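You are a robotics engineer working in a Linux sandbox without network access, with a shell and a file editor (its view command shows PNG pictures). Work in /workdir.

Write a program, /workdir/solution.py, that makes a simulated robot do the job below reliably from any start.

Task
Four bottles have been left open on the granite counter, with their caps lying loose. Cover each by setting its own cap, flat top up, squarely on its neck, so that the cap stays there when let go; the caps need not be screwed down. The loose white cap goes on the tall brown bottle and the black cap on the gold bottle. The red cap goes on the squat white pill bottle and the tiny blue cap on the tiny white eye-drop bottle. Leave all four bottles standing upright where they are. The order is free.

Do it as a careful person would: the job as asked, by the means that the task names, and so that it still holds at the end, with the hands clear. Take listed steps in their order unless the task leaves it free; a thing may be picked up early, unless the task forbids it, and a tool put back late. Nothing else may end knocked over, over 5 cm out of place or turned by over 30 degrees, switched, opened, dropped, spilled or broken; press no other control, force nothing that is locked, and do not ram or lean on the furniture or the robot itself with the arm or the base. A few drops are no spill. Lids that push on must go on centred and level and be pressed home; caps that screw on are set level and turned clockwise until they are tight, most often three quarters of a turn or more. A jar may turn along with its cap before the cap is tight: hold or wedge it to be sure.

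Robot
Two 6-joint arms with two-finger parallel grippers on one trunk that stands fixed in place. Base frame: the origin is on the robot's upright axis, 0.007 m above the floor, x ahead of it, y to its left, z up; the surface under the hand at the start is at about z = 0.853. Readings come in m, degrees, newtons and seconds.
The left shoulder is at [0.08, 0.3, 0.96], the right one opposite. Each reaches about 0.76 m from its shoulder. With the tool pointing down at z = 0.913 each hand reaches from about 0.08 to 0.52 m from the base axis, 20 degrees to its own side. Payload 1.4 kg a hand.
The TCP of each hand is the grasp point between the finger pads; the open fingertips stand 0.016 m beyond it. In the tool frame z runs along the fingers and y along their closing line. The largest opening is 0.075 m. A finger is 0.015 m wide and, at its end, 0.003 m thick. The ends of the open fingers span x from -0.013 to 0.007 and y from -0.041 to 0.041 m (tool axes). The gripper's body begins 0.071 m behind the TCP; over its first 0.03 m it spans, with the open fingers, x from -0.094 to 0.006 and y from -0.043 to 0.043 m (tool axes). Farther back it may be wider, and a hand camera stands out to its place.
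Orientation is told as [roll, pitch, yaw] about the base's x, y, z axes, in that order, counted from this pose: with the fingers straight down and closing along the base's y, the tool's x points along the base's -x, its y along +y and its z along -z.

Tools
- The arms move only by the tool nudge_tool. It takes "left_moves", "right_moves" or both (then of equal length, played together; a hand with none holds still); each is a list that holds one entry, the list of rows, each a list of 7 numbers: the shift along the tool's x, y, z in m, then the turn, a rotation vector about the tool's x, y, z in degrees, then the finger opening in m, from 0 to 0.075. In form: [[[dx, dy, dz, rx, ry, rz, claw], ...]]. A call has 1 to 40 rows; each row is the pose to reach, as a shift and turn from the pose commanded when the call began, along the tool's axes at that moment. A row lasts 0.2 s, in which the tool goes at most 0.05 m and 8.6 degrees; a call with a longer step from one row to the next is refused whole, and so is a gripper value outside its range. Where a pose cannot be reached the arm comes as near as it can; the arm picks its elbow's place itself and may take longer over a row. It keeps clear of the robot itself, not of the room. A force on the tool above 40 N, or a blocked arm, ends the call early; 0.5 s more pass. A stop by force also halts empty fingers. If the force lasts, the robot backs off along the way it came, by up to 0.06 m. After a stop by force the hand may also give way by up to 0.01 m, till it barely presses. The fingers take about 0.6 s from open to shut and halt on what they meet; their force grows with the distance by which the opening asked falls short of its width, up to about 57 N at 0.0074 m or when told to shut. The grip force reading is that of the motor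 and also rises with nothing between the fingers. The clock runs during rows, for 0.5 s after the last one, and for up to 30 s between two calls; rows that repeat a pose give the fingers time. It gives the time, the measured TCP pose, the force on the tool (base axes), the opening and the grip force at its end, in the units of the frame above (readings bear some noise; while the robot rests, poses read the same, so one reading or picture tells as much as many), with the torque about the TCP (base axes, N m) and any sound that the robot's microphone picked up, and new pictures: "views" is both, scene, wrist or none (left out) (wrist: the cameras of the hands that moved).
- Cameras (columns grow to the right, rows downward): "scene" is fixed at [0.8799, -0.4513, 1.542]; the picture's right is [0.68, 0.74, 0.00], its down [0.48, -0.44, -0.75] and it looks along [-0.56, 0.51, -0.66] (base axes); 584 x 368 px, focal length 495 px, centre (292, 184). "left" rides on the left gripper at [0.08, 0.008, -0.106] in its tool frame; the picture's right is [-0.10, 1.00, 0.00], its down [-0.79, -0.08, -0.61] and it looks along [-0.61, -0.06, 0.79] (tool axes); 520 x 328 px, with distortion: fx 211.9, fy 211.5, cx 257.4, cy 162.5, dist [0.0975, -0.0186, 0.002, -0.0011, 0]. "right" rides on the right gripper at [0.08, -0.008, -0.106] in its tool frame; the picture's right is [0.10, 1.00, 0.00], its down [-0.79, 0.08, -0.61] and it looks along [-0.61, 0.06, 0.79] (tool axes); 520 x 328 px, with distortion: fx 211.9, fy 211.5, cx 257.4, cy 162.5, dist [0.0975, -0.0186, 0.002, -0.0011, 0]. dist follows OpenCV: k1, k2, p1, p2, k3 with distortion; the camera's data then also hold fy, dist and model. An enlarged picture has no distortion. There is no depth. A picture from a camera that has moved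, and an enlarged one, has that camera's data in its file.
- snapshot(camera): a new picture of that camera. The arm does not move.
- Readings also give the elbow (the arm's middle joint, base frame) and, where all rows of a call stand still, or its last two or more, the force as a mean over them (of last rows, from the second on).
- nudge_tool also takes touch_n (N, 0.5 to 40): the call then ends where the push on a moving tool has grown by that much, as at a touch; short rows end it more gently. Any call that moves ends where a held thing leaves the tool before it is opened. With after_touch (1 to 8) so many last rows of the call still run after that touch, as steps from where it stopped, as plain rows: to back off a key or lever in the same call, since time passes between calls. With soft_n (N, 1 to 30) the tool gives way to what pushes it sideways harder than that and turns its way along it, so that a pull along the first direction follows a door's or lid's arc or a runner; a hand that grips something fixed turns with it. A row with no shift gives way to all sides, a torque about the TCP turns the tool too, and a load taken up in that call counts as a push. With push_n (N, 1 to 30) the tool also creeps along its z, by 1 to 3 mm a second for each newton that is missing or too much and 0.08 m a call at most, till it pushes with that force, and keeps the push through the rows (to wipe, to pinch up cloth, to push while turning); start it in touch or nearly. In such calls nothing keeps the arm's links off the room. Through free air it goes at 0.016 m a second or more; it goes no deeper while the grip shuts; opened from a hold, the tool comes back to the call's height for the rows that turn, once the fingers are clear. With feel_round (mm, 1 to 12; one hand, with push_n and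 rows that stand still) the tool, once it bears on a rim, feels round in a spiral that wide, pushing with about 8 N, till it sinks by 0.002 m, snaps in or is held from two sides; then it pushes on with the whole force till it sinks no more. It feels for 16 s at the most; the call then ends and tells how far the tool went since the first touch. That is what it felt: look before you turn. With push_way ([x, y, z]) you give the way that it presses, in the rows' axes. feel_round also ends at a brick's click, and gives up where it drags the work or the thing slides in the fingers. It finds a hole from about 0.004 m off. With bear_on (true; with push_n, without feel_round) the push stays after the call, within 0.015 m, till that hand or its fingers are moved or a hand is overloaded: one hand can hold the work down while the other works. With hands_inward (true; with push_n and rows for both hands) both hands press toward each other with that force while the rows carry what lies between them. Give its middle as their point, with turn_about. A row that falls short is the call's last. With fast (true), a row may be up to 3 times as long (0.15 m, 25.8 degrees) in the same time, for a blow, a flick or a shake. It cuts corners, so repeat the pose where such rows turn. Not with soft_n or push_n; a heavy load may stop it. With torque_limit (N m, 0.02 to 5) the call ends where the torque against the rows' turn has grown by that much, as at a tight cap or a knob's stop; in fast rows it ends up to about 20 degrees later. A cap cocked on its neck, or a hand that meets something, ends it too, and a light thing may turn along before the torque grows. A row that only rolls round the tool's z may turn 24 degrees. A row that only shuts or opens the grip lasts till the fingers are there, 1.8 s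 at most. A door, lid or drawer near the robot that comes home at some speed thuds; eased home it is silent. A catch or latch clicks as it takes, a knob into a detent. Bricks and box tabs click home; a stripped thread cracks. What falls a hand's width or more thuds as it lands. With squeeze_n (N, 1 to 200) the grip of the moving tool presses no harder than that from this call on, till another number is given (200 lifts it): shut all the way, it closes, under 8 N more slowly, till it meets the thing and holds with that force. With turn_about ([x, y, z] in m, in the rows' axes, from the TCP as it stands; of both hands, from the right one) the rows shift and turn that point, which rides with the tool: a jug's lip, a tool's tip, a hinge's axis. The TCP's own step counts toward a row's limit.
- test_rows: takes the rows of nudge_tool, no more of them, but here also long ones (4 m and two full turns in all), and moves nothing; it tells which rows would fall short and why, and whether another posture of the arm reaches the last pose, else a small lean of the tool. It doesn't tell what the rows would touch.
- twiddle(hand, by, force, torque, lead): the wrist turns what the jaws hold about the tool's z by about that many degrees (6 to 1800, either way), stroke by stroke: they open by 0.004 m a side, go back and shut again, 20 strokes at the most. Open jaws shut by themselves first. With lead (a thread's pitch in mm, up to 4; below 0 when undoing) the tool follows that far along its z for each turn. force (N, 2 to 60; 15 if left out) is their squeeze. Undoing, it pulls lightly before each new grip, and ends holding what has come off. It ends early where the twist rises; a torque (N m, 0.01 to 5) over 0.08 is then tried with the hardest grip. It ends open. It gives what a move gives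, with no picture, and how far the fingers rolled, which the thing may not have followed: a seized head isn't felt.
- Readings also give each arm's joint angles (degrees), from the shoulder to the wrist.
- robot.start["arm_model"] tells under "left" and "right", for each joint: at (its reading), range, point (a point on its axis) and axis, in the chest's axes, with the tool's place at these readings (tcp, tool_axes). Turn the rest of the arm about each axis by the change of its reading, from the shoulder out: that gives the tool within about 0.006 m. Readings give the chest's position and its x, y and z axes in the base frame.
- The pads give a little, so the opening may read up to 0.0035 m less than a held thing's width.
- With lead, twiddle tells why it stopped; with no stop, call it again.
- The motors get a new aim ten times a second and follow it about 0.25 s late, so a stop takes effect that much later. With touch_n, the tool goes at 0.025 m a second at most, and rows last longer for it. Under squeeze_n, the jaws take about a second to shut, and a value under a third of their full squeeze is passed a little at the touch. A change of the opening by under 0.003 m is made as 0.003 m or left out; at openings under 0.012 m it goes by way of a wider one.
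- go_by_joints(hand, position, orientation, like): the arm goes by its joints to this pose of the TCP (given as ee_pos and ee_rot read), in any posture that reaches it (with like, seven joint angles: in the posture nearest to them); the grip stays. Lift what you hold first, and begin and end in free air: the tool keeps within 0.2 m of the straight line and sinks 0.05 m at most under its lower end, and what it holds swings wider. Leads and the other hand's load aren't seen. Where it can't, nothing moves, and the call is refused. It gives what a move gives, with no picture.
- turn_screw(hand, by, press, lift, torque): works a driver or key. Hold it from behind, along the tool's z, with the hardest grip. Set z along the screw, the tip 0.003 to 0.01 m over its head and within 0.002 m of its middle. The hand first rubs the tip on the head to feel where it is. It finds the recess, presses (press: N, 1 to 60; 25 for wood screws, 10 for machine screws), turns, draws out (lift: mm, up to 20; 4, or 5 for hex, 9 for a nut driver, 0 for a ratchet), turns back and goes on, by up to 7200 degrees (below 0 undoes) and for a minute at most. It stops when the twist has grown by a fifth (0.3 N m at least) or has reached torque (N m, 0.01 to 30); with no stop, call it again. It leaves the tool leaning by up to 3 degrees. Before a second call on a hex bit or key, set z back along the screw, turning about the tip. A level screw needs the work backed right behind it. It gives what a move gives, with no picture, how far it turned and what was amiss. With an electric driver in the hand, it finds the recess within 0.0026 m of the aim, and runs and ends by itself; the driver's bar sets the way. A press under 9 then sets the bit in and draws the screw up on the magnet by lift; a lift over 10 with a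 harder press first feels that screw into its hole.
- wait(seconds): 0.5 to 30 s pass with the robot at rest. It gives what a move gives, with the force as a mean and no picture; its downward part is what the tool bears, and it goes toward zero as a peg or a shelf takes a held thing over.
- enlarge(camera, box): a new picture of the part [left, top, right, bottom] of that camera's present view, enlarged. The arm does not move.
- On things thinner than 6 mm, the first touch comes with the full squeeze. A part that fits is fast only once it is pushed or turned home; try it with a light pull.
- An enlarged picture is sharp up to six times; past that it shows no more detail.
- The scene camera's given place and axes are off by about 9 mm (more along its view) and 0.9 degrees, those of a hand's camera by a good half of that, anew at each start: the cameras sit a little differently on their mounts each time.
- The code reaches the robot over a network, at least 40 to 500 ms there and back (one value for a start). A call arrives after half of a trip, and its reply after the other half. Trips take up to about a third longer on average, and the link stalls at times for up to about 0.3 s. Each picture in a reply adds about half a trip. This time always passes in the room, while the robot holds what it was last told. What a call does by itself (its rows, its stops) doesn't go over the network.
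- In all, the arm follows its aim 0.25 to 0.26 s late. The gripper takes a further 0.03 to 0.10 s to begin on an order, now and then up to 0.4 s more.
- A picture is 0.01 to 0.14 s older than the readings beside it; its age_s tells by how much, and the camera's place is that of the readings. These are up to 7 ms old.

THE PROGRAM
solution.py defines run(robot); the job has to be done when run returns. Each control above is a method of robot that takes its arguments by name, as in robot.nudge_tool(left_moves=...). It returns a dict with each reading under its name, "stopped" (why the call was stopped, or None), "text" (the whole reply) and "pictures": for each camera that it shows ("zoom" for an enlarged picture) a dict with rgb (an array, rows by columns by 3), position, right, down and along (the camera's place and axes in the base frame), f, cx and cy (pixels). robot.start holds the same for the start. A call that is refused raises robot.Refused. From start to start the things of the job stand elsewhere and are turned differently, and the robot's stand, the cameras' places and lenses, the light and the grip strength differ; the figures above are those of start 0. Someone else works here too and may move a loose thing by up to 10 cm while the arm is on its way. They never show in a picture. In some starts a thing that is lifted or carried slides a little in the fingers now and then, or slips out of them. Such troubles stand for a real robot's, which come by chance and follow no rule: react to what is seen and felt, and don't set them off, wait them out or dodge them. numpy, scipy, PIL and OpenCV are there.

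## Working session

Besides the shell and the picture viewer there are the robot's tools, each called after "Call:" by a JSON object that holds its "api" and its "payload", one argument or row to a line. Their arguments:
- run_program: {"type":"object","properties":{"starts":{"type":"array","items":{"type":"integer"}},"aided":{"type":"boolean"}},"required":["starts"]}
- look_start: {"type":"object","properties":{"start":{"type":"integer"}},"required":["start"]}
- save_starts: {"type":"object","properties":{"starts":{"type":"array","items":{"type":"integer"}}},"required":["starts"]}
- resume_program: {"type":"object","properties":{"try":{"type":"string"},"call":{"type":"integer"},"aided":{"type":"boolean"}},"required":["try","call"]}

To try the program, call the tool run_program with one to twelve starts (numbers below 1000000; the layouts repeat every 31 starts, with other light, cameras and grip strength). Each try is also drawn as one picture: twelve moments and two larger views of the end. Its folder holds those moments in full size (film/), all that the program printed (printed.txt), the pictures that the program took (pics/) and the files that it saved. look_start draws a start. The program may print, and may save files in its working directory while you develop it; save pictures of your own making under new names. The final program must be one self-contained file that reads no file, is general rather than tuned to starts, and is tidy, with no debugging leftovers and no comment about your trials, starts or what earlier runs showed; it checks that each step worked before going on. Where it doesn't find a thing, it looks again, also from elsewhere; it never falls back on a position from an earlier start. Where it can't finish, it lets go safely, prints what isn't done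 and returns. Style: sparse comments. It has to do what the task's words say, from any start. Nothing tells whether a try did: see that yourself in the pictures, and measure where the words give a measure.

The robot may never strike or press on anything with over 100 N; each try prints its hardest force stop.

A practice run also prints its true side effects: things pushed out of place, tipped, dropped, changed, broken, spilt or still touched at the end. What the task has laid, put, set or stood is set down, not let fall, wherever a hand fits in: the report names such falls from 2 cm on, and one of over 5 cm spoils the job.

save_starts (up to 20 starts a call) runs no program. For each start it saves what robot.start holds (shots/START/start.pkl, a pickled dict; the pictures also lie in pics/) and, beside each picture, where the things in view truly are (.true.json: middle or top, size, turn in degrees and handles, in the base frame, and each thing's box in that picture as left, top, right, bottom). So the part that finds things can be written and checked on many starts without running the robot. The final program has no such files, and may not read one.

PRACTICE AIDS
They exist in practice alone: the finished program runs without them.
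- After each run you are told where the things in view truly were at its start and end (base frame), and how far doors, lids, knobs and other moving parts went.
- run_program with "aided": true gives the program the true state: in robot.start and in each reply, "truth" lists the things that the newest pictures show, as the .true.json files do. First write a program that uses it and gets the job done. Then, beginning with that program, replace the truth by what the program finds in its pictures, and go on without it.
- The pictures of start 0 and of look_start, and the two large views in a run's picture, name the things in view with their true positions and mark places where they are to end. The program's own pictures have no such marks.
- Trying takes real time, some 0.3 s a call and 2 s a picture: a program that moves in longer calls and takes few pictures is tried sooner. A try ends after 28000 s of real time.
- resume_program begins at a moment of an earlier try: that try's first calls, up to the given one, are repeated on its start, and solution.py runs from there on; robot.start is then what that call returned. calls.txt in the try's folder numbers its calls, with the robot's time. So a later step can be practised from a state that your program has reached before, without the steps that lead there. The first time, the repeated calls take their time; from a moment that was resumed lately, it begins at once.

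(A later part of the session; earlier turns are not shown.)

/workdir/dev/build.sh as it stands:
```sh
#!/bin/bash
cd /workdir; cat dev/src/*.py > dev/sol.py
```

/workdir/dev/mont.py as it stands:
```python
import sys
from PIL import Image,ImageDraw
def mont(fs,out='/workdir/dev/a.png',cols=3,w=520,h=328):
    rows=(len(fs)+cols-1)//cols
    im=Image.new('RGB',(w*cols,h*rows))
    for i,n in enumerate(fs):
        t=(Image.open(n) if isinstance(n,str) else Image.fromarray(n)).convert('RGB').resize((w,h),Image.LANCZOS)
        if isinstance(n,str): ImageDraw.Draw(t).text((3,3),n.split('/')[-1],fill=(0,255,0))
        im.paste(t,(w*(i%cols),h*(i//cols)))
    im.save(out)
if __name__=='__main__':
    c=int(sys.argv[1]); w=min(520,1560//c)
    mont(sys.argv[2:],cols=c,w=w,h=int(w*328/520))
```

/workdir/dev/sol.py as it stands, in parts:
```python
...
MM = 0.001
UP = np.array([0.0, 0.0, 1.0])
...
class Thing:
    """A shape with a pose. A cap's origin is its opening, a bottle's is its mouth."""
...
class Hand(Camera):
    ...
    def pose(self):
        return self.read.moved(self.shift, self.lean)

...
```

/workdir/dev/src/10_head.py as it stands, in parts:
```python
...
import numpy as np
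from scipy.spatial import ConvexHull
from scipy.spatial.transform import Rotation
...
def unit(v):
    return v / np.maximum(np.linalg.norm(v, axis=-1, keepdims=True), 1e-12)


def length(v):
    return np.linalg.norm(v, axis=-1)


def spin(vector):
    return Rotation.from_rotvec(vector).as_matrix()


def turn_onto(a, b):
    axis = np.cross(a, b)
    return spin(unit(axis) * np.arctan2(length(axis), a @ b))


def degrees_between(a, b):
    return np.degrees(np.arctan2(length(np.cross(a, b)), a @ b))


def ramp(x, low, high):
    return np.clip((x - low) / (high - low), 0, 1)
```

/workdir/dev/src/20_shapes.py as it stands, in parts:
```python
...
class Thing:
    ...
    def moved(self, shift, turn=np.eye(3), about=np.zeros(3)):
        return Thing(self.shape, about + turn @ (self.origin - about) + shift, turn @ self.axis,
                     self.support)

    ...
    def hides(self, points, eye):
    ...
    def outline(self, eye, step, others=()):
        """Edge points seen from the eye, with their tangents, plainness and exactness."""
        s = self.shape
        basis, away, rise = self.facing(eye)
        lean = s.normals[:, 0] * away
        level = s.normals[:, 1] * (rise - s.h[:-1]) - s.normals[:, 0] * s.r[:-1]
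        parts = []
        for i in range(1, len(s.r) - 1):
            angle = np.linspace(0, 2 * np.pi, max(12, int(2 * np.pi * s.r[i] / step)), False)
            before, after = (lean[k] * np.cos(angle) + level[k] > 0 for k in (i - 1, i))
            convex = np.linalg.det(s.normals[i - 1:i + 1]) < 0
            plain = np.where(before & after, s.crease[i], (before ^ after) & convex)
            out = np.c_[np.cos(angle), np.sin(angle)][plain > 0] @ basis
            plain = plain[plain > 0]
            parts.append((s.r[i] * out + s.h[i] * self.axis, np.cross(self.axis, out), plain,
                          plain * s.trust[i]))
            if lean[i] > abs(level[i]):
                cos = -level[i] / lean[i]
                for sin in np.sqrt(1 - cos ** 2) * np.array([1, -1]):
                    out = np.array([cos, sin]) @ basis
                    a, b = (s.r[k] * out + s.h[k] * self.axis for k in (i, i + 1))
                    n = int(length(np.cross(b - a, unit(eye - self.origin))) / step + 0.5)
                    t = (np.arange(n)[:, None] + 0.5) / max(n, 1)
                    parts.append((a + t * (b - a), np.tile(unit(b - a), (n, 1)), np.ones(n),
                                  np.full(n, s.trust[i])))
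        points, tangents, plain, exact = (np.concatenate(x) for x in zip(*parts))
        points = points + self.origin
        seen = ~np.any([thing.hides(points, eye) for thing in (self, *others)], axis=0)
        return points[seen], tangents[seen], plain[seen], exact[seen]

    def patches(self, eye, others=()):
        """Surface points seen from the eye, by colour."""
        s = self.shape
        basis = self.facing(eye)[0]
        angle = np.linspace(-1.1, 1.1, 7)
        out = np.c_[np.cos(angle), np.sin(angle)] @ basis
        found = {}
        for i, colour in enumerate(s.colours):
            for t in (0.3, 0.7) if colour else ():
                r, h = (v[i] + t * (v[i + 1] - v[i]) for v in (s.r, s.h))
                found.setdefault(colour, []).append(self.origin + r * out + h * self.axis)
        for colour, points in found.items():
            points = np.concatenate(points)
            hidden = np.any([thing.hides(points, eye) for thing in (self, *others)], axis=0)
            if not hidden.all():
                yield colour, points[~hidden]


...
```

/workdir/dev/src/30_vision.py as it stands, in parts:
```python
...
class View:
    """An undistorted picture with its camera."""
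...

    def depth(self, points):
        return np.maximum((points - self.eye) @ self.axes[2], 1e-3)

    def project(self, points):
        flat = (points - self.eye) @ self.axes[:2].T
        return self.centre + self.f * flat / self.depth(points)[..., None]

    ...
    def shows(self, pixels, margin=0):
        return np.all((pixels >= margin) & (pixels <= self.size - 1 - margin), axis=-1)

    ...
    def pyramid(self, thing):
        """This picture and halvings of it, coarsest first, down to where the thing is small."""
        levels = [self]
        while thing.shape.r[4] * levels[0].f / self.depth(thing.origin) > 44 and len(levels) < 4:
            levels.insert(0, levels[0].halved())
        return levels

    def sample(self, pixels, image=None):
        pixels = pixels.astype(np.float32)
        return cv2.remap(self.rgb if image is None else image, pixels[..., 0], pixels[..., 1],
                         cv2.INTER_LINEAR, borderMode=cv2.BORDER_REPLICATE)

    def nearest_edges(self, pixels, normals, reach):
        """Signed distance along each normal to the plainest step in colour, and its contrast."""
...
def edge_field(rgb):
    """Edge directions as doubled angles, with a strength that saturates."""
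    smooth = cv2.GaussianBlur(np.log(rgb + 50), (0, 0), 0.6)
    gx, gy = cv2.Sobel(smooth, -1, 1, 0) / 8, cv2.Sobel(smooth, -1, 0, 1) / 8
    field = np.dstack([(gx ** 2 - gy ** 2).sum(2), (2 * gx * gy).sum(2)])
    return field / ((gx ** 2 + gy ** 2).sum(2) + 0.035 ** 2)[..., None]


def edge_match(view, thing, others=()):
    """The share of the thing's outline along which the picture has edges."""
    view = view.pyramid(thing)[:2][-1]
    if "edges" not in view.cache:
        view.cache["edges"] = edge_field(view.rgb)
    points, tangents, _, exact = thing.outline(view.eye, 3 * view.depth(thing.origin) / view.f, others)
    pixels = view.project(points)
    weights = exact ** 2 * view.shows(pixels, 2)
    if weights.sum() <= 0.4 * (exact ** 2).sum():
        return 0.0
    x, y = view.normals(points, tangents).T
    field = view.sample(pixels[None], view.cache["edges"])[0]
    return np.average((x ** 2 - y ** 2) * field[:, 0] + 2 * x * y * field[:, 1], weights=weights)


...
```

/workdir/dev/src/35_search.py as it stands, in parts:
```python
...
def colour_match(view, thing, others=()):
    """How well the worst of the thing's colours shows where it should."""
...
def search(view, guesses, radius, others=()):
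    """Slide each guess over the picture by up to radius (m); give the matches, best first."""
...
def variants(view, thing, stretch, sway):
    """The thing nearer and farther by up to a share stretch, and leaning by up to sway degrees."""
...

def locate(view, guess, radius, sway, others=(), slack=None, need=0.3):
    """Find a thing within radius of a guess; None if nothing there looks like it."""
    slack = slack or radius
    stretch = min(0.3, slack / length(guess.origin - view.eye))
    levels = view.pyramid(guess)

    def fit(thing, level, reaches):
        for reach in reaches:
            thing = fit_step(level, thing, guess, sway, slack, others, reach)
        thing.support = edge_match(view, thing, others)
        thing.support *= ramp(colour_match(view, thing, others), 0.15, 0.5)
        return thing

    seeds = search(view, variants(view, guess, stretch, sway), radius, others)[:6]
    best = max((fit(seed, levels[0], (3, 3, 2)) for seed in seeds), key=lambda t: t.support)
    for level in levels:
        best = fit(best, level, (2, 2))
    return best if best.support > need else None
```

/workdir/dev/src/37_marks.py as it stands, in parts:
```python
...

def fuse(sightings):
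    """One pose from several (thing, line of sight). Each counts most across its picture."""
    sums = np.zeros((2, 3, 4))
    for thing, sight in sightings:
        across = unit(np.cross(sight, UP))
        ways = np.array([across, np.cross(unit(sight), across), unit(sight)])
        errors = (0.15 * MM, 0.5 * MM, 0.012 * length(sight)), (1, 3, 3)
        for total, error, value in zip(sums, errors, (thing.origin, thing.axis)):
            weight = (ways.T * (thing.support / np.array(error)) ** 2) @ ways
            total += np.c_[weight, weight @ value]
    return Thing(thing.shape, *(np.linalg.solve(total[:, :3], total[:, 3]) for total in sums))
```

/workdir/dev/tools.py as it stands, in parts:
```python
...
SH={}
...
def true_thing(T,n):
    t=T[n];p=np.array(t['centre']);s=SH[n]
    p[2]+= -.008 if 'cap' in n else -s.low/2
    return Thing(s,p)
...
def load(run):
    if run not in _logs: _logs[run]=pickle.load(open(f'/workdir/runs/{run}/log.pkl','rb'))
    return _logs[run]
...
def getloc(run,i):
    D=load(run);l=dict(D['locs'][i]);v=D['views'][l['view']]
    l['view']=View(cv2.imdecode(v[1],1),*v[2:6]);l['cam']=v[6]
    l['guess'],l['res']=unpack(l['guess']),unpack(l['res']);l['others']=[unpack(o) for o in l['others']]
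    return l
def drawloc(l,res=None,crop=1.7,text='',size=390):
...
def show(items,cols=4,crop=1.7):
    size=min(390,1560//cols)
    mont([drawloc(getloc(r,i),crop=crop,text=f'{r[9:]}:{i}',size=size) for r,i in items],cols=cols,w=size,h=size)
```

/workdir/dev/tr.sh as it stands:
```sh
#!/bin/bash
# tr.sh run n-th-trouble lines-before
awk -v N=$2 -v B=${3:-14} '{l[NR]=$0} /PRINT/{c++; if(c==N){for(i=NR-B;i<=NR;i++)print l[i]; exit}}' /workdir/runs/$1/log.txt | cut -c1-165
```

```bash
cd /workdir && sed -n '/PICK white/,$p' runs/015_start1/log.txt | sed -n '/load before/,$p' | grep -v "reg \|brown bottle" | head -24 | cut -c1-165; echo; grep "ENTER\|mount" runs/015_start7/log.txt | cut -c1-150;  dev/tr.sh 015_start7 1 32 | head -10; cd dev; python -c "
from tools import *
show([('015_start7',i) for i in (221,222,225,227)]+[('015_start13',i) for i in (167,168,171)]+[('015_start2',68)],cols=4,crop=0)"
```

```text
203.1 c256 load before [ 8.7  0.  15. ] [ 1.  -0.2]
203.1 c257   L165 right white cap r8 d139 [-4.4 -2.5 -0.4] [ 1.5 -1.6] s0.73 
203.1 c257 load after [11.5 -1.9 11.3] [ 1.5 -1.6]
207.2 c258 follow right [1056, 1056] [ 648.7 -251.1 1056.7] [ -2.7 -58.5   6.8] err [-0.8 -1.1  4.1] w38.7
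207.2 c258 load before [11.5 -1.9 11.3] [-0.3  0.1]
207.2 c259   L166 right white cap r8 d134 [-0.1 -0.1  5. ] [-14.2  -1.9] s0.59 
207.2 c259 load after [ 7.3 -2.1  8.6] [-14.2  -1.9]
212.2 c261 follow left [1115, 1068] [ 505.9   53.6 1068. ] [  0.  -50.  -64.4] err [0.5 4.4 5.4] w75.0
212.2 c263   L169 left black cap r37 d447 [ 36.9  -8.2 -38.3] [-0.8 -3.2] s0.00 MISS
212.2 c264   L170 left gold bottle r35 d354 [ 0.2 -1.9 -3. ] [ 0.1 -3.5] s0.52 
212.2 c265   L171 left blue cap r30 d691 [-25.8 -11.3 -33. ] [ 1.5 -2. ] s0.00 MISS
215.9 c266 settle right [ 651.5 -250.6 1029.2] [ -3.7 -53.2   7.6] lee 3.9 err [-5.5  1.1  3.5] jl [-15  33 -15 -46 -11   7] w38.7
215.9 c267   L173 right white cap r6 d134 [ 3.   2.2 -4.5] [3.6 2.3] s0.74 
215.9 c268   L175 left white cap r6 d464 [1.6 1.4 0. ] [4.4 3.3] s0.72 
215.9 c269   L177 scene white cap r6 d1007 [-0.5 -0.1  0.3] [4.9 2.7] s0.56 
215.9 c269 GAUGE [ 1.7  6.5 10.8] [4.1 2.4] | [-0.2  6.3 10.8] [ 1.4  7.7 10.9] [ 1.5  6.4 11. ] true [ 2.  7. 11.] 4 0
220.0 c270 settle right [ 643.9 -253.6 1026.8] [ -1.  -56.8   5.2] lee 8.8 err [ 1.9 -0.6 -2.4] jl [ -2  11 -43  15 -30   5] w38.7
220.0 c271   L179 right white cap r6 d140 [-10.8  -2.1  -1.4] [ 0.7 -0.3] s0.50 
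220.0 c272   L181 left white cap r6 d478 [-1.1 -0.2  0.7] [ 5.4 -1.7] s0.44 
220.0 c273   L183 scene white cap r6 d1021 [-5.8  1.  -0.8] [ 5.1 -1.2] s0.02 MISS
220.0 c273 GAUGE [-10.   -2.9   1.9] [ 3.9 -0.7] | [-8.8 -2.8  1.6] [-9.9 -3.   2.3] true [1. 0. 3.] 1 0
224.1 c274 settle right [ 654.7 -251.2 1028. ] [ -2.4 -60.5   6.3] lee 10.0 err [-0.2  1.   0.8] jl [-18  11 -22  -9 -12  18] w38.7
224.1 c275   L185 right white cap r6 d128 [-11.6  -3.1   0.4] [ 0.5 -3.9] s0.35 
224.1 c276   L187 left white cap r6 d478 [ 0.4  1.  -5.6] [ 3.  -8.7] s0.42 

  8.9 c7 mount left [  77.5   11.2 -109. ]
 18.5 c14 mount right [  83.4   -2.1 -107.6]
 18.5 c19 ENTER brown bottle [ 577.2 -109.3 1006. ] [0. 0. 1.] err [-10.8  23.7  -5. ]
 18.5 c20 ENTER gold bottle [588.   14.3 961. ] [0. 0. 1.] err [-9.  28.3 -5.5]
 18.5 c21 ENTER pill bottle [511.1 183.3 931. ] [0. 0. 1.] err [-12.9  37.3  -5.5]
 18.5 c22 ENTER eye-drop bottle [440.8 416.6 916. ] [0. 0. 1.] err [-16.2  50.6  -5. ]
 18.5 c23 ENTER white cap [ 489.1 -168.   858. ] [0. 0. 1.] err [-10.9  23.   -5. ]
 18.5 c24 ENTER black cap [451.   15.8 858. ] [0. 0. 1.] err [-12.   28.8  -5. ]
 18.5 c25 ENTER red cap [444.4 184.2 858. ] [0. 0. 1.] err [-13.6  37.2  -5. ]
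 18.5 c26 ENTER blue cap [427.9 352.6 858. ] [0. 0. 1.] err [-16.1  46.6  -5. ]
222.2 c225 ENTER blue cap [496.4 409.4 858. ] [0. 0. 1.] err [ 38.4  45.4 -54. ]
318.5 c335 ENTER black cap [441.4  30.2 858. ] [0. 0. 1.] err [-21.6  43.2  -5. ]
318.5 c338 ENTER blue cap [494.1 411.1 858. ] [0. 0. 1.] err [ 36.1  47.1 -54. ]
318.5 c351 ENTER white cap [749.7 274.3 858. ] [0. 0. 1.] err [ 161.7  407.3 -144. ]
318.5 c353 ENTER red cap [586.7 300.1 858. ] [0. 0. 1.] err [ 66.7 152.1 -69. ]
385.8 c409 ENTER white cap [957.9 144.7 858. ] [0. 0. 1.] err [ 369.9  277.7 -144. ]
385.8 c410 ENTER black cap [434.3  37.  858. ] [0. 0. 1.] err [-20.7  44.   -5. ]
318.5 c353 SURVEYED missing []
318.5 c353 PLAN black cap 3.1 right 50
318.5 c353 PLAN blue cap 3.2 left 26
318.5 c353 PICK black cap right [  0.  -50.   38.9]
318.5 c354   L218 right black cap r29 d406 [16.7 -6.8 -3.7] [1.2 0.2] s0.95 
318.5 c354      reg True [-0.7 31.4  8.2] [-3.5 -4.9  4.8]
318.5 c355   L219 right gold bottle r26 d539 [-12.1  17.2  -4.2] [ 1.2 -0.9] s0.91 
318.5 c355      reg True [-15.8  35.5  10.1] [-3.5 -4.7  2.1]
318.5 c356   L220 right brown bottle r26 d498 [-0.3 18.2 -8. ] [ 1.6 -0.9] s0.56 
318.5 c356      reg True [-20.7  32.5  12.6] [-3.5 -4.8  1.7]
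```

View /workdir/dev/a.png

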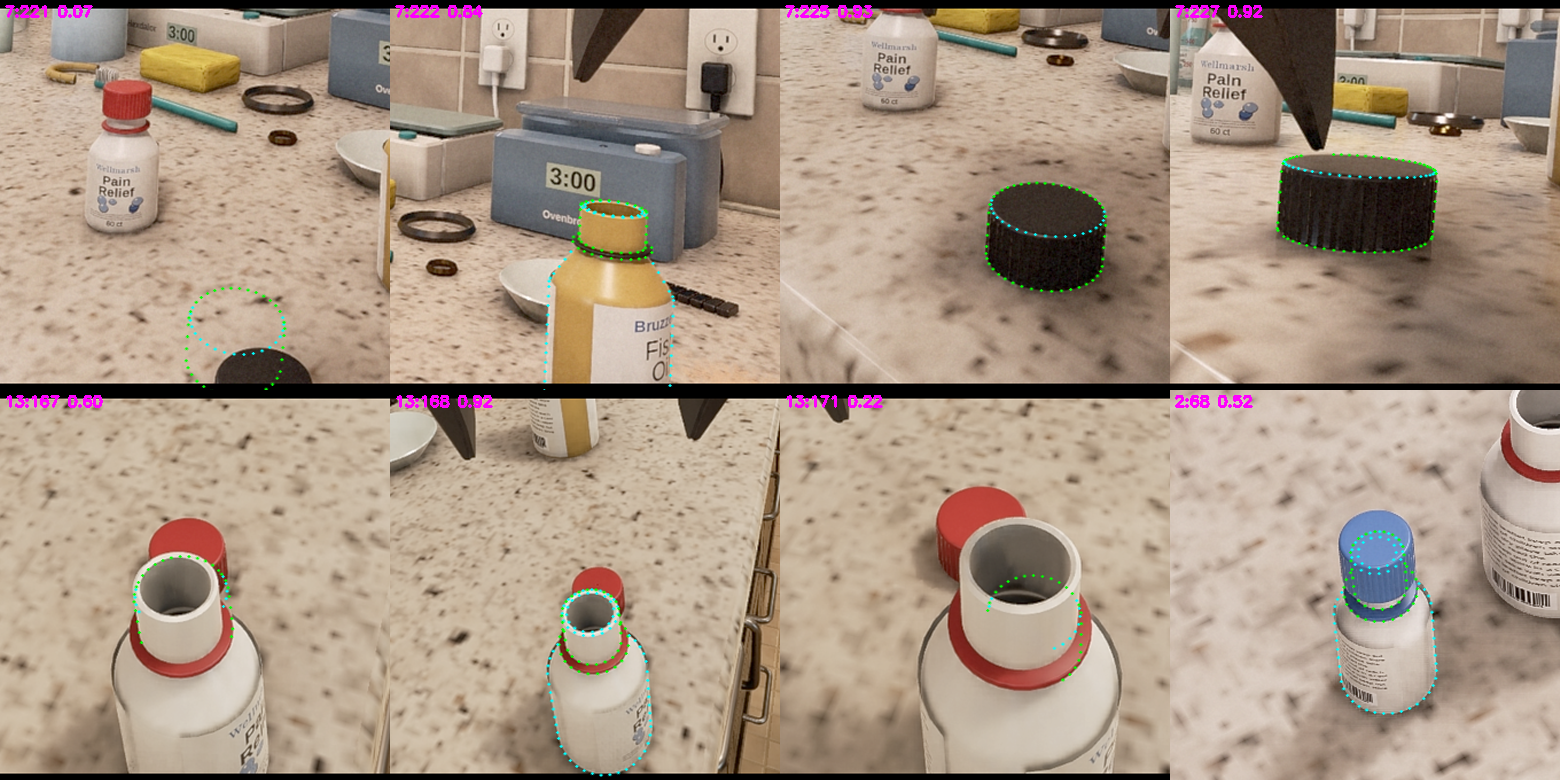

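```bash
cd /workdir/dev; python -c "
from tools import *
show([('015_start1',i) for i in (165,166,173,179,175,181,177,183)],cols=4,crop=1.7)"
```

```text
(no output)
```

View /workdir/dev/a.png

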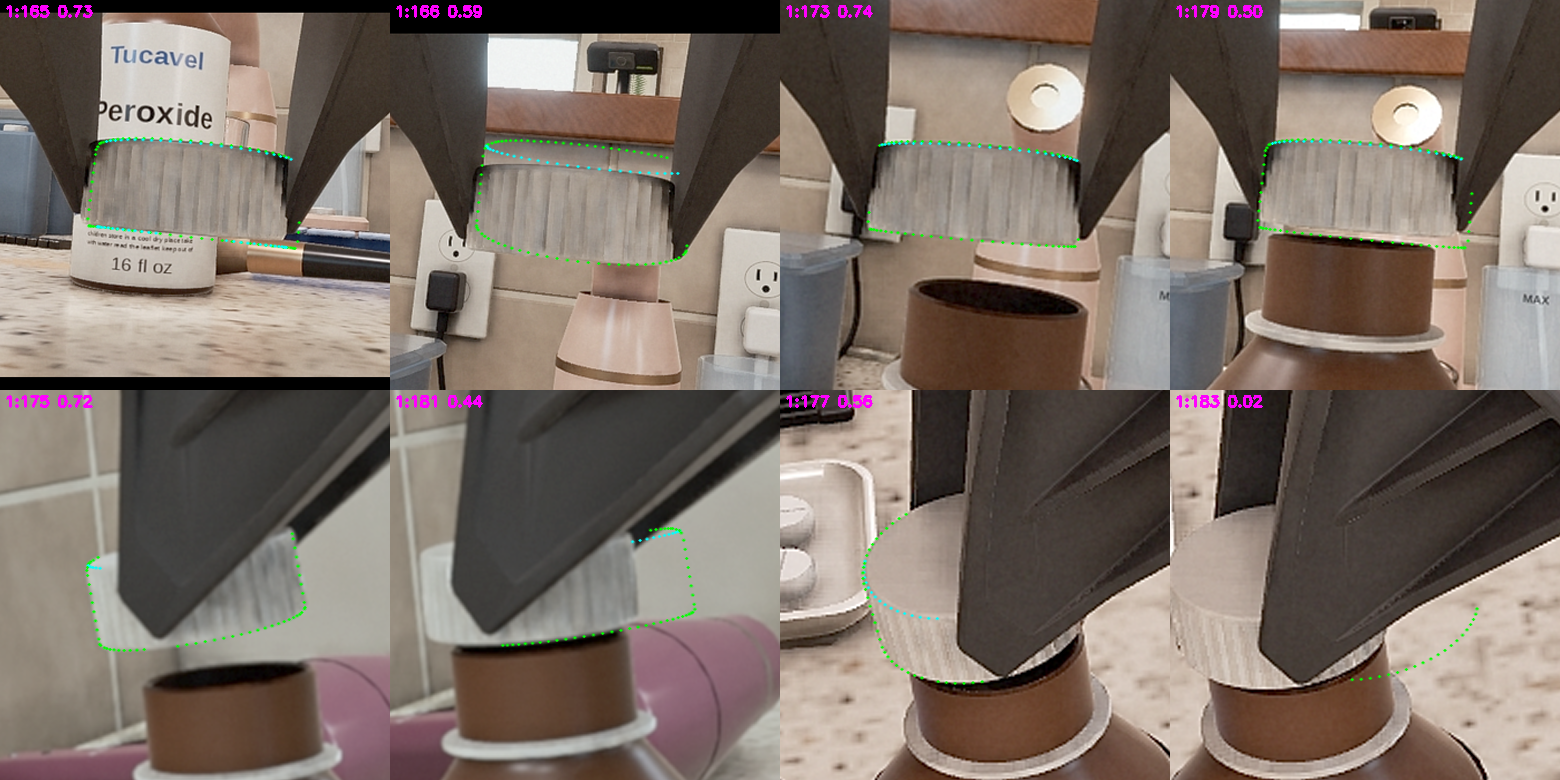

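```bash
cd /workdir/dev && python - <<'EOF'
def sub(f,a,b):
    s=open(f).read(); assert a in s,(f,a); open(f,'w').write(s.replace(a,b,1))
f='src/30_vision.py'
s=open(f).read()
i=s.index('def edge_match(')
s=s[:i]+'''def edge_match(view, thing, others):
    """The shares of the thing's outline that the picture bears out, and that are in sight at all."""
    view = view.pyramid(thing)[:2][-1]
    if "edges" not in view.cache:
        view.cache["edges"] = edge_field(view.rgb)
    points, tangents, _, exact = thing.outline(view.eye, 3 * view.depth(thing.origin) / view.f)
    pixels = view.project(points)
    weights = exact ** 2 / (exact @ exact) * (view.shows(pixels, 2) & in_sight(points, view.eye, others))
    x, y = view.normals(points, tangents).T
    field = view.sample(pixels[None], view.cache["edges"])[0]
    return weights @ ((x ** 2 - y ** 2) * field[:, 0] + 2 * x * y * field[:, 1]), weights.sum()


def edge_terms(view, thing, others, reach):
    """For each point of an outline: how a shift and turn move it, how far the nearest edge lies
    from it (pixels), how sure that is, and how exact the outline is there."""
    points, tangents, _, exact = thing.outline(view.eye, 4 * view.depth(thing.origin) / view.f, others)
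    shown = view.shows(view.project(points), 4)
    if shown.sum() < 12:
        return np.zeros((0, 9))
    points, exact = points[shown], exact[shown]
    pixels, normals = view.project(points), view.normals(points, tangents[shown])
    miss, contrast = view.nearest_edges(pixels, normals, reach)
    sure = exact ** 2 * contrast ** 2 / (contrast ** 2 + 0.15 ** 2)
    outward = ((pixels - view.centre) * normals).sum(1)
    pull = view.f * normals @ view.axes[:2] - np.outer(outward, view.axes[2])
    pull /= view.depth(points)[:, None]
    return np.c_[pull, np.cross(points - thing.origin, pull), miss, sure, exact]


def fit_step(views, thing, guess, sway, slack, others, reach):
    """Pull an outline onto edges within reach (pixels). The axis is held to the guess's within
    about sway degrees, and the distance from the first camera within about slack."""
    terms = np.concatenate([edge_terms(view, thing, others, reach) for view in views])
    jacobian, (miss, sure, exact) = terms[:, :6], terms[:, 6:].T
    sight = unit(thing.origin - views[0].eye)
    prior = np.diag([0.1 ** -2] * 3 + [np.radians(sway) ** -2] * 3)
    prior[:3, :3] += np.outer(sight, sight) / slack ** 2
    back = np.r_[guess.origin - thing.origin, np.cross(thing.axis, guess.axis)]
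    change = np.zeros(6)
    for width in reach * np.array([0.7, 0.5, 0.4, 0.4]):
        weight = sure / (1 + exact * ((miss - jacobian @ change) / width) ** 2) ** 2
        change = np.linalg.solve((jacobian.T * weight) @ jacobian + prior,
                                 jacobian.T @ (weight * miss) + prior @ back)
    return thing.moved(change[:3], spin(change[3:]), thing.origin)


'''
s=s.replace('''    def depth(self, points):
''','''    def anchored(self, seen, known):
        """The same picture, with the camera moved so that what it has seen is at its known pose."""
        turn = turn_onto(seen.axis, known.axis)
        eye = known.origin + turn @ (self.eye - seen.origin)
        return View(self.rgb, eye, self.axes @ turn.T, self.f, self.centre)

    def depth(self, points):
''',1)
open(f,'w').write(s)
f='src/20_shapes.py'
sub(f,"seen = ~np.any([thing.hides(points, eye) for thing in (self, *others)], axis=0)","seen = in_sight(points, eye, [self, *others])")
sub(f,'''            hidden = np.any([thing.hides(points, eye) for thing in (self, *others)], axis=0)
            if not hidden.all():
                yield colour, points[~hidden]
''','''            seen = in_sight(points, eye, [self, *others])
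            if seen.any():
                yield colour, points[seen]


def in_sight(points, eye, screens):
    seen = np.ones(len(points), bool)
    for screen in screens:
        seen &= ~screen.hides(points, eye)
    return seen
''')
f='src/35_search.py'
s=open(f).read()
i=s.index('def locate(')
s=s[:i]+'''def support(views, thing, others):
    borne, shown = np.transpose([edge_match(view, thing, others) for view in views])
    colours = ramp(np.array([colour_match(view, thing, others) for view in views]), 0.15, 0.5)
    return borne @ colours / max(shown.sum(), 0.45)


def locate(views, guess, radius, sway, others, slack, need):
    """Find a thing within radius of a guess; None if nothing there has the support it needs."""
    pyramids = [view.pyramid(guess) for view in views]

    def fit(thing, level, reaches):
        pictures = [pyramid[:level + 1][-1] for pyramid in pyramids]
        for reach in reaches:
            thing = fit_step(pictures, thing, guess, sway, slack, others, reach)
        thing.support = support(views, thing, others)
        return thing

    seeds = [guess]
    for view in views:
        stretch = min(0.3, slack / length(guess.origin - view.eye))
        seeds += search(view, variants(view, guess, stretch, sway), radius, others)[:6 // len(views)]
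    best = max((fit(seed, 0, (3, 3, 2)) for seed in seeds), key=lambda thing: thing.support)
    for level in range(max(map(len, pyramids))):
        best = fit(best, level, (2, 2))
    return best if best.support > need else None


'''
open(f,'w').write(s)
f='src/37_marks.py'
s=open(f).read();s=s[:s.index('def fuse(')];open(f,'w').write(s)
EOF
./build.sh
cat > joint_test.py <<'EOF'
from tools import *
import time
def gauges(run):
    D=load(run);L=D['locs'];i=0;cur=[]
    for i,l in enumerate(L):
        if l['caller']!='gauge': 
            if cur: yield cur;cur=[]
            continue
        cam=D['views'][l['view']][6]
        if 'cap' not in l['guess'][0]:
            if any(c[0] in (cam,'scene') for c in cur): yield cur;cur=[]
            cur.append([cam,i,None])
        else: cur[-1][2]=i
    if cur: yield cur
rng=np.random.default_rng(0)
for run in sys.argv[2:]:
    E=[]
    for g in gauges(run):
        if g[0][2] is None or g[0][0]=='scene': continue
        views=[]
        for cam,a,b in g:
            l=getloc(run,a)
            if l['res'].support>.4: views.append(l['view'].anchored(l['res'],l['guess']))
        l=getloc(run,g[0][1]);c=getloc(run,g[0][2]);neck,bot=l['res'],l['guess']
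        mv=lambda p:p.moved(bot.origin-neck.origin,turn_onto(neck.axis,bot.axis),neck.origin)
        guess=mv(c['guess']);others=[mv(o) for o in c['others']]
        n=[k for k in SH if SH[k] is bot.shape][0];T=c['truth']
        if n+' cap' not in T: continue
        true=true_thing(T,n+' cap').origin-true_thing(T,n).origin
        if length(true)>.02 or length(guess.origin-bot.origin-true)>.012: continue
        guess=guess.moved(float(sys.argv[1])*MM*unit(rng.normal(size=3)))
        t0=time.time();r=locate(views,guess,8*MM,5,others,8*MM,-1)
        e=(r.middle-.008*UP-bot.origin-true)*1000
        if T[n]['tilt']==0: E.append(e)
        if (length(e)>1.6 and T[n]['tilt']==0) or r.support<.55: print(run,g[0][1],n,len(views),'guess err',(guess.origin-bot.origin-true)*1000,'err',e,'tilt %.1f'%degrees_between(r.axis,UP),T[n+' cap']['tilt'],T[n]['tilt'],'s %.2f'%r.support)
    print(run,len(E),np.mean(E,0),np.std(E,0),'%.1fs'%(time.time()-t0))
EOF
(python joint_test.py 0 015_start1 015_start2 015_start4 015_start7 & python joint_test.py 0 015_start12 015_start13 015_start19 015_start11; wait) 2>&1 | cut -c1-170
```

```text
015_start1 108 fish oil 3 guess err [ 0.92 -0.55 -1.47] err [ 0.35 -0.94 -1.32] tilt 2.5 1 0 s 0.86
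015_start1 184 peroxide 3 guess err [-10.02  -2.83  -1.63] err [-21.05  -6.29  -6.83] tilt 7.2 4 0 s 0.28
015_start1 11 [-1.72 -0.76 -1.03] [6.12 1.79 1.9 ] 0.5s
015_start2 98 fish oil 3 guess err [ 0.8   0.07 -1.31] err [ 0.52 -0.31 -1.48] tilt 0.3 1 0 s 0.77
015_start2 17 [ 0.26 -0.06 -0.29] [0.36 0.5  0.56] 0.3s
015_start4 110 eye drops 3 guess err [ 0.85 -0.22 -1.16] err [ 1.03  0.04 -1.31] tilt 2.3 0 0 s 0.80
015_start4 20 [ 0.19 -0.23 -0.26] [0.41 0.36 0.4 ] 0.3s
015_start7 96 eye drops 2 guess err [ 2.12  0.7  -1.78] err [ 1.54  0.63 -1.58] tilt 1.3 0 0 s 0.64
015_start7 106 eye drops 2 guess err [-0.35  0.15  0.36] err [-0.26  0.34  0.15] tilt 2.0 2 2 s 0.53
015_start7 12 [ 0.33  0.32 -0.42] [0.47 0.34 0.45] 0.3s
015_start12 16 [-0.05  0.17 -0.3 ] [0.48 0.3  0.37] 0.4s
015_start13 11 [ 0.03 -0.08 -0.02] [0.25 0.33 0.57] 0.3s
015_start19 291 eye drops 3 guess err [ 2.61 -1.17 -0.99] err [ 1.61 -0.1  -0.96] tilt 0.9 2 0 s 0.52
015_start19 303 eye drops 3 guess err [ 2.43 -2.49 -0.49] err [ 1.21 -0.14 -0.86] tilt 3.6 0 0 s 0.53
015_start19 315 eye drops 3 guess err [ 1.66  0.35 -0.39] err [ 3.6  -2.83  1.13] tilt 6.7 1 1 s 0.51
015_start19 333 eye drops 3 guess err [ 1.57  0.6  -0.42] err [ 3.29 -2.19  0.88] tilt 3.7 2 0 s 0.50
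015_start19 339 eye drops 3 guess err [ 0.89  1.34 -0.46] err [ 1.11  1.55 -0.96] tilt 5.8 2 1 s 0.34
015_start19 19 [ 0.26 -0.1  -0.43] [0.9  0.6  0.57] 0.3s
015_start11 17 [-0.1   0.17 -0.35] [0.27 0.46 0.36] 0.2s
```

```bash
cd /workdir/dev && python - <<'EOF'
f='src/30_vision.py'
s=open(f).read()
i=s.index('def fit_step(')
s=s[:i]+'''def fit_step(views, thing, guess, sway, slack, others, reach):
    """Pull an outline onto edges within reach (pixels). The axis is held to the guess's within
    about sway degrees, and the distance from the first camera within about slack. Each view
    may show the thing a little nearer or farther than the others do."""
    sights = [unit(thing.origin - view.eye) for view in views]
    terms = [edge_terms(view, thing, others, reach) for view in views]
    nearer = block_diag(*(part[:, :3] @ sight[:, None] for part, sight in zip(terms, sights)))
    terms = np.concatenate(terms)
    jacobian, (miss, sure, exact) = np.c_[terms[:, :6], nearer], terms[:, 6:].T
    prior = np.diag([0.1 ** -2] * 3 + [np.radians(sway) ** -2] * 3 + [(3 * MM) ** -2] * len(views))
    prior[:3, :3] += np.outer(sights[0], sights[0]) / slack ** 2
    back = np.r_[guess.origin - thing.origin, np.cross(thing.axis, guess.axis), np.zeros(len(views))]
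    change = 0 * back
    for width in reach * np.array([0.7, 0.5, 0.4, 0.4]):
        weight = sure / (1 + exact * ((miss - jacobian @ change) / width) ** 2) ** 2
        change = np.linalg.solve((jacobian.T * weight) @ jacobian + prior,
                                 jacobian.T @ (weight * miss) + prior @ back)
    return thing.moved(change[:3], spin(change[3:6]), thing.origin)


'''
open(f,'w').write(s)
f='src/10_head.py'
s=open(f).read().replace("from scipy.spatial import","from scipy.linalg import block_diag\nfrom scipy.spatial import",1);open(f,'w').write(s)
EOF
./build.sh; (python joint_test.py 0 015_start4 015_start7 & python joint_test.py 0 015_start19; wait) 2>&1 | cut -c1-170; sed -n '/L285/,/SEATED/p' ../runs/015_start19/log.txt | grep "GAUGE\|creep" | cut -c1-150;  python -c "
from tools import *
show([('015_start19',i) for i in (316,318,320,334,336,338)],cols=3,crop=2.2)"
```

```text
015_start19 303 eye drops 3 guess err [ 2.43 -2.49 -0.49] err [ 0.62  0.15 -0.9 ] tilt 3.3 0 0 s 0.54
015_start19 315 eye drops 3 guess err [ 1.66  0.35 -0.39] err [ 5.69 -3.74  1.38] tilt 6.6 1 1 s 0.41
015_start19 327 eye drops 3 guess err [ 0.6  -0.14 -0.16] err [-0.09 -0.29  0.18] tilt 5.1 1 1 s 0.51
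015_start19 333 eye drops 3 guess err [ 1.57  0.6  -0.42] err [-0.07  0.47  0.05] tilt 2.5 2 0 s 0.43
015_start19 19 [-0.02  0.05 -0.44] [0.37 0.34 0.48] 0.4s
015_start4 20 [ 0.15 -0.25 -0.19] [0.38 0.31 0.37] 0.4s
015_start7 96 eye drops 2 guess err [ 2.12  0.7  -1.78] err [ 1.53  0.6  -1.53] tilt 0.6 0 0 s 0.64
015_start7 106 eye drops 2 guess err [-0.35  0.15  0.36] err [-0.18 -0.03  0.34] tilt 0.7 2 2 s 0.53
015_start7 12 [ 0.33  0.25 -0.4 ] [0.44 0.32 0.43] 0.4s
371.4 c449 GAUGE [ 0.9 -0.  19.3] [-1.2 -0. ] | [ 0.9 -0.  19.3] true [-1.  1. 21.] 1 0
386.4 c465 creep 4.0 -> [0.2 0.  3.2] n 16 lee 4.3 w19.0
386.4 c468 GAUGE [1.  1.2 4.6] [-2.2  2.8] | [1.  1.2 4.6] true [-2.  2.  5.] 2 0
391.0 c472 GAUGE [-4.4  0.5  1.3] [ 4.3 -4.3] | [-5.7  1.6  1.8] [-2.3  3.  -0.4] true [-4.  0.  2.] 6 0
395.4 c476 GAUGE [1.2 2.3 8.4] [-1.1  0.4] | [3.5 0.5 9. ] [2.8 4.2 7.3] true [0. 2. 9.] 0 0
407.8 c489 creep 4.0 -> [-0.5  0.2 -0. ] n 13 lee 5.1 w19.0
407.8 c492 GAUGE [-0.1  0.7  0.3] [0.3 0.9] | [-0.4  1.   1.1] [ 2.   3.  -1.7] true [-1.  0.  1.] 1 0
420.2 c505 creep -3.0 -> [ 2.2 -0.8 -0.8] n 11 lee 4.9 w19.0
420.2 c508 GAUGE [ 1.4 -0.8 -0.2] [-0.5  0.9] | [ 5.2 -3.8  1. ] [ 3.2  1.2 -1.9] true [ 1. -2.  0.] 1 1
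433.5 c522 creep -3.0 -> [ 3.  -0.8 -0.2] n 10 lee 4.7 w19.0
433.5 c525 GAUGE [ 2.9 -1.1 -0.2] [0.4 1.2] | [ 7.5 -4.7  1.3] [ 4.6  0.9 -1.9] true [ 3. -2.  0.] 0 0
457.5 c551 creep -3.0 -> [-0.5  0.  -0.2] n 18 lee 4.6 w19.0
457.5 c554 GAUGE [ 1.6 -0.8 -0.6] [ 1.8 -0.1] | [ 3.2 -2.   0.4] [ 3.   0.9 -2. ] true [ 1. -1.  0.] 1 1
491.6 c592 creep -3.0 -> [ 0.1 -0.4 -0.2] n 29 lee 4.8 w19.0
491.6 c595 GAUGE [-0.8  0.3 -0.2] [1.2 1. ] | [ 0.1 -0.4  0.2] [-0.1  1.2 -0.8] true [-1. -1.  0.] 2 0
509.1 c614 creep -3.0 -> [-1.3  0.8 -4.8] n 15 lee 5.1 w19.0
509.1 c617 GAUGE [-0.2  0.5 -5.2] [2.7 1.2] | [ 3.7 -2.5 -4.3] [-0.1  0.7 -5.9] true [-1. -1. -5.] 2 1
512.1 c619 creep -9.0 -> [-2.1  0.6 -9.5] n 2 lee 5.2 w19.0
512.1 c622 GAUGE [ 0.8  1.  -9.3] [0.4 0.4] | [-4.1  5.  -9.1] [ 0.4  0.5 -9.8] true [ 1.  0. -9.] 2 2
```

View /workdir/dev/a.png

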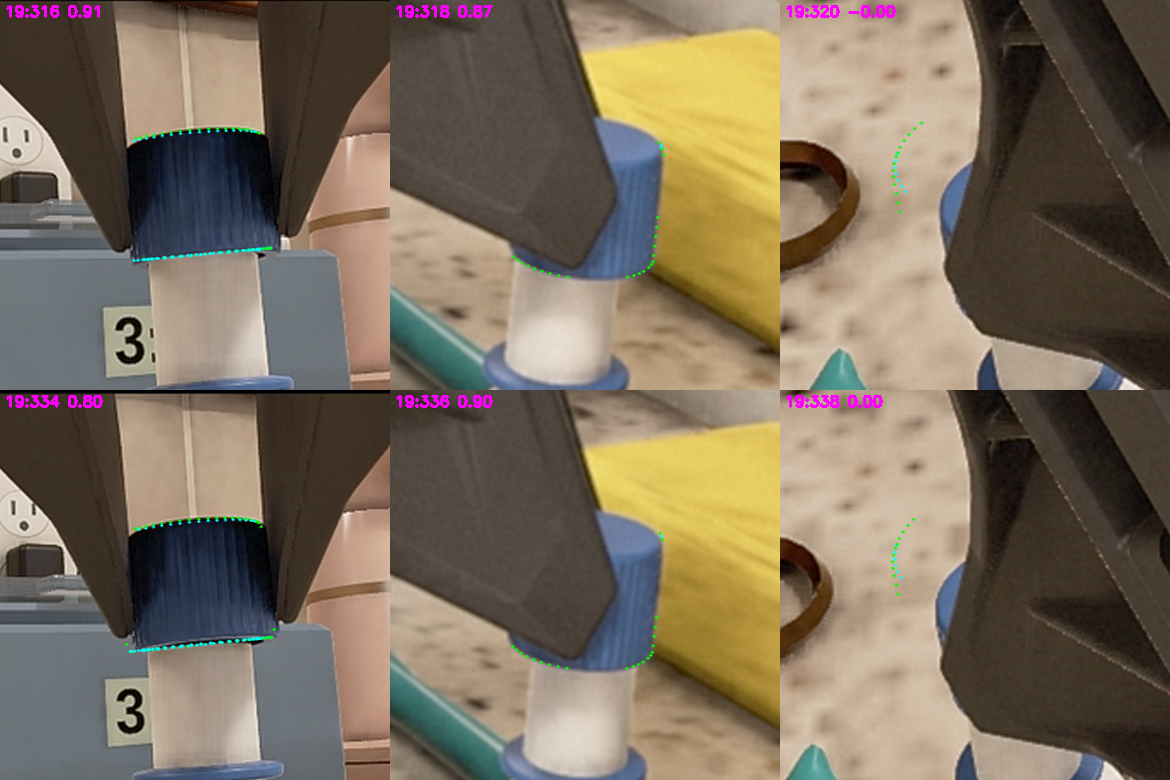

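```bash
cd /workdir/dev && python - <<'EOF'
s=open('joint_test.py').read()
s=s.replace("        e=(r.middle","""        F=[o for o in others if isinstance(o,Solid)];y=unit(F[0].corners.mean(0)-F[1].corners.mean(0));Y.append(1000*y@(r.middle-(F[0].corners.mean(0)+F[1].corners.mean(0))/2))
        if run=='015_start19' and g[0][1] in (315,333) or run=='015_start7' and g[0][1]==96:
            tr=Thing(r.shape,bot.origin+true)
            for t in (r,guess): print([np.round([*edge_match(v,t,others),colour_match(v,t,others)],2) for v in views])
            for v,c in zip(views,g): IM.append(drawloc(dict(view=v,res=r,cam=c[0],others=others),crop=2.2,size=300))
        e=(r.middle""").replace("    E=[]\n","    E=[];Y=[]\n").replace("rng=np","IM=[]\nrng=np")
s+="    print(np.round(Y,1))\nif IM: mont(IM,cols=4,w=300,h=300)\n"
open('joint_test2.py','w').write(s)
EOF
python joint_test2.py 0 015_start19 015_start7 | cut -c1-200
```

```text
015_start19 303 eye drops 3 guess err [ 2.43 -2.49 -0.49] err [ 0.62  0.15 -0.9 ] tilt 3.3 0 0 s 0.54
[array([0.5 , 0.54, 0.99]), array([0.01, 0.5 , 0.  ]), array([-0.03,  0.18,  0.  ])]
[array([0.27, 0.64, 0.95]), array([0.02, 0.36, 0.  ]), array([0., 0., 0.])]
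015_start19 315 eye drops 3 guess err [ 1.66  0.35 -0.39] err [ 5.69 -3.74  1.38] tilt 6.6 1 1 s 0.41
015_start19 327 eye drops 3 guess err [ 0.6  -0.14 -0.16] err [-0.09 -0.29  0.18] tilt 5.1 1 1 s 0.51
[array([0.41, 0.62, 1.  ]), array([0.24, 0.34, 0.08]), array([0., 0., 0.])]
[array([0.26, 0.68, 0.92]), array([-0.04,  0.38,  0.  ]), array([0., 0., 0.])]
015_start19 333 eye drops 3 guess err [ 1.57  0.6  -0.42] err [-0.07  0.47  0.05] tilt 2.5 2 0 s 0.43
015_start19 19 [-0.02  0.05 -0.44] [0.37 0.34 0.48] 0.4s
[ 0.2  0.3  0.3  0.2 -0.5 -0.  -0.1 -0.  -0.1  0.5  0.1  0.   0.1  0.5  0.1  0.3 -1.1  0.4 -0.1  0.2  0.2  0.2 -0.   0.2  0.5  1.9]
[array([0.53, 0.59, 1.  ]), array([0.15, 0.47, 0.67])]
[array([0.54, 0.6 , 1.  ]), array([0.11, 0.47, 0.42])]
015_start7 96 eye drops 2 guess err [ 2.12  0.7  -1.78] err [ 1.53  0.6  -1.53] tilt 0.6 0 0 s 0.64
015_start7 106 eye drops 2 guess err [-0.35  0.15  0.36] err [-0.18 -0.03  0.34] tilt 0.7 2 2 s 0.53
015_start7 12 [ 0.33  0.25 -0.4 ] [0.44 0.32 0.43] 0.4s
[-0.2  0.1  0.2  0.2 -0.7  0.4  0.2  0.6  0.3 -0.8 -0.2  0.1 -0.2  0.  -1.6]
```

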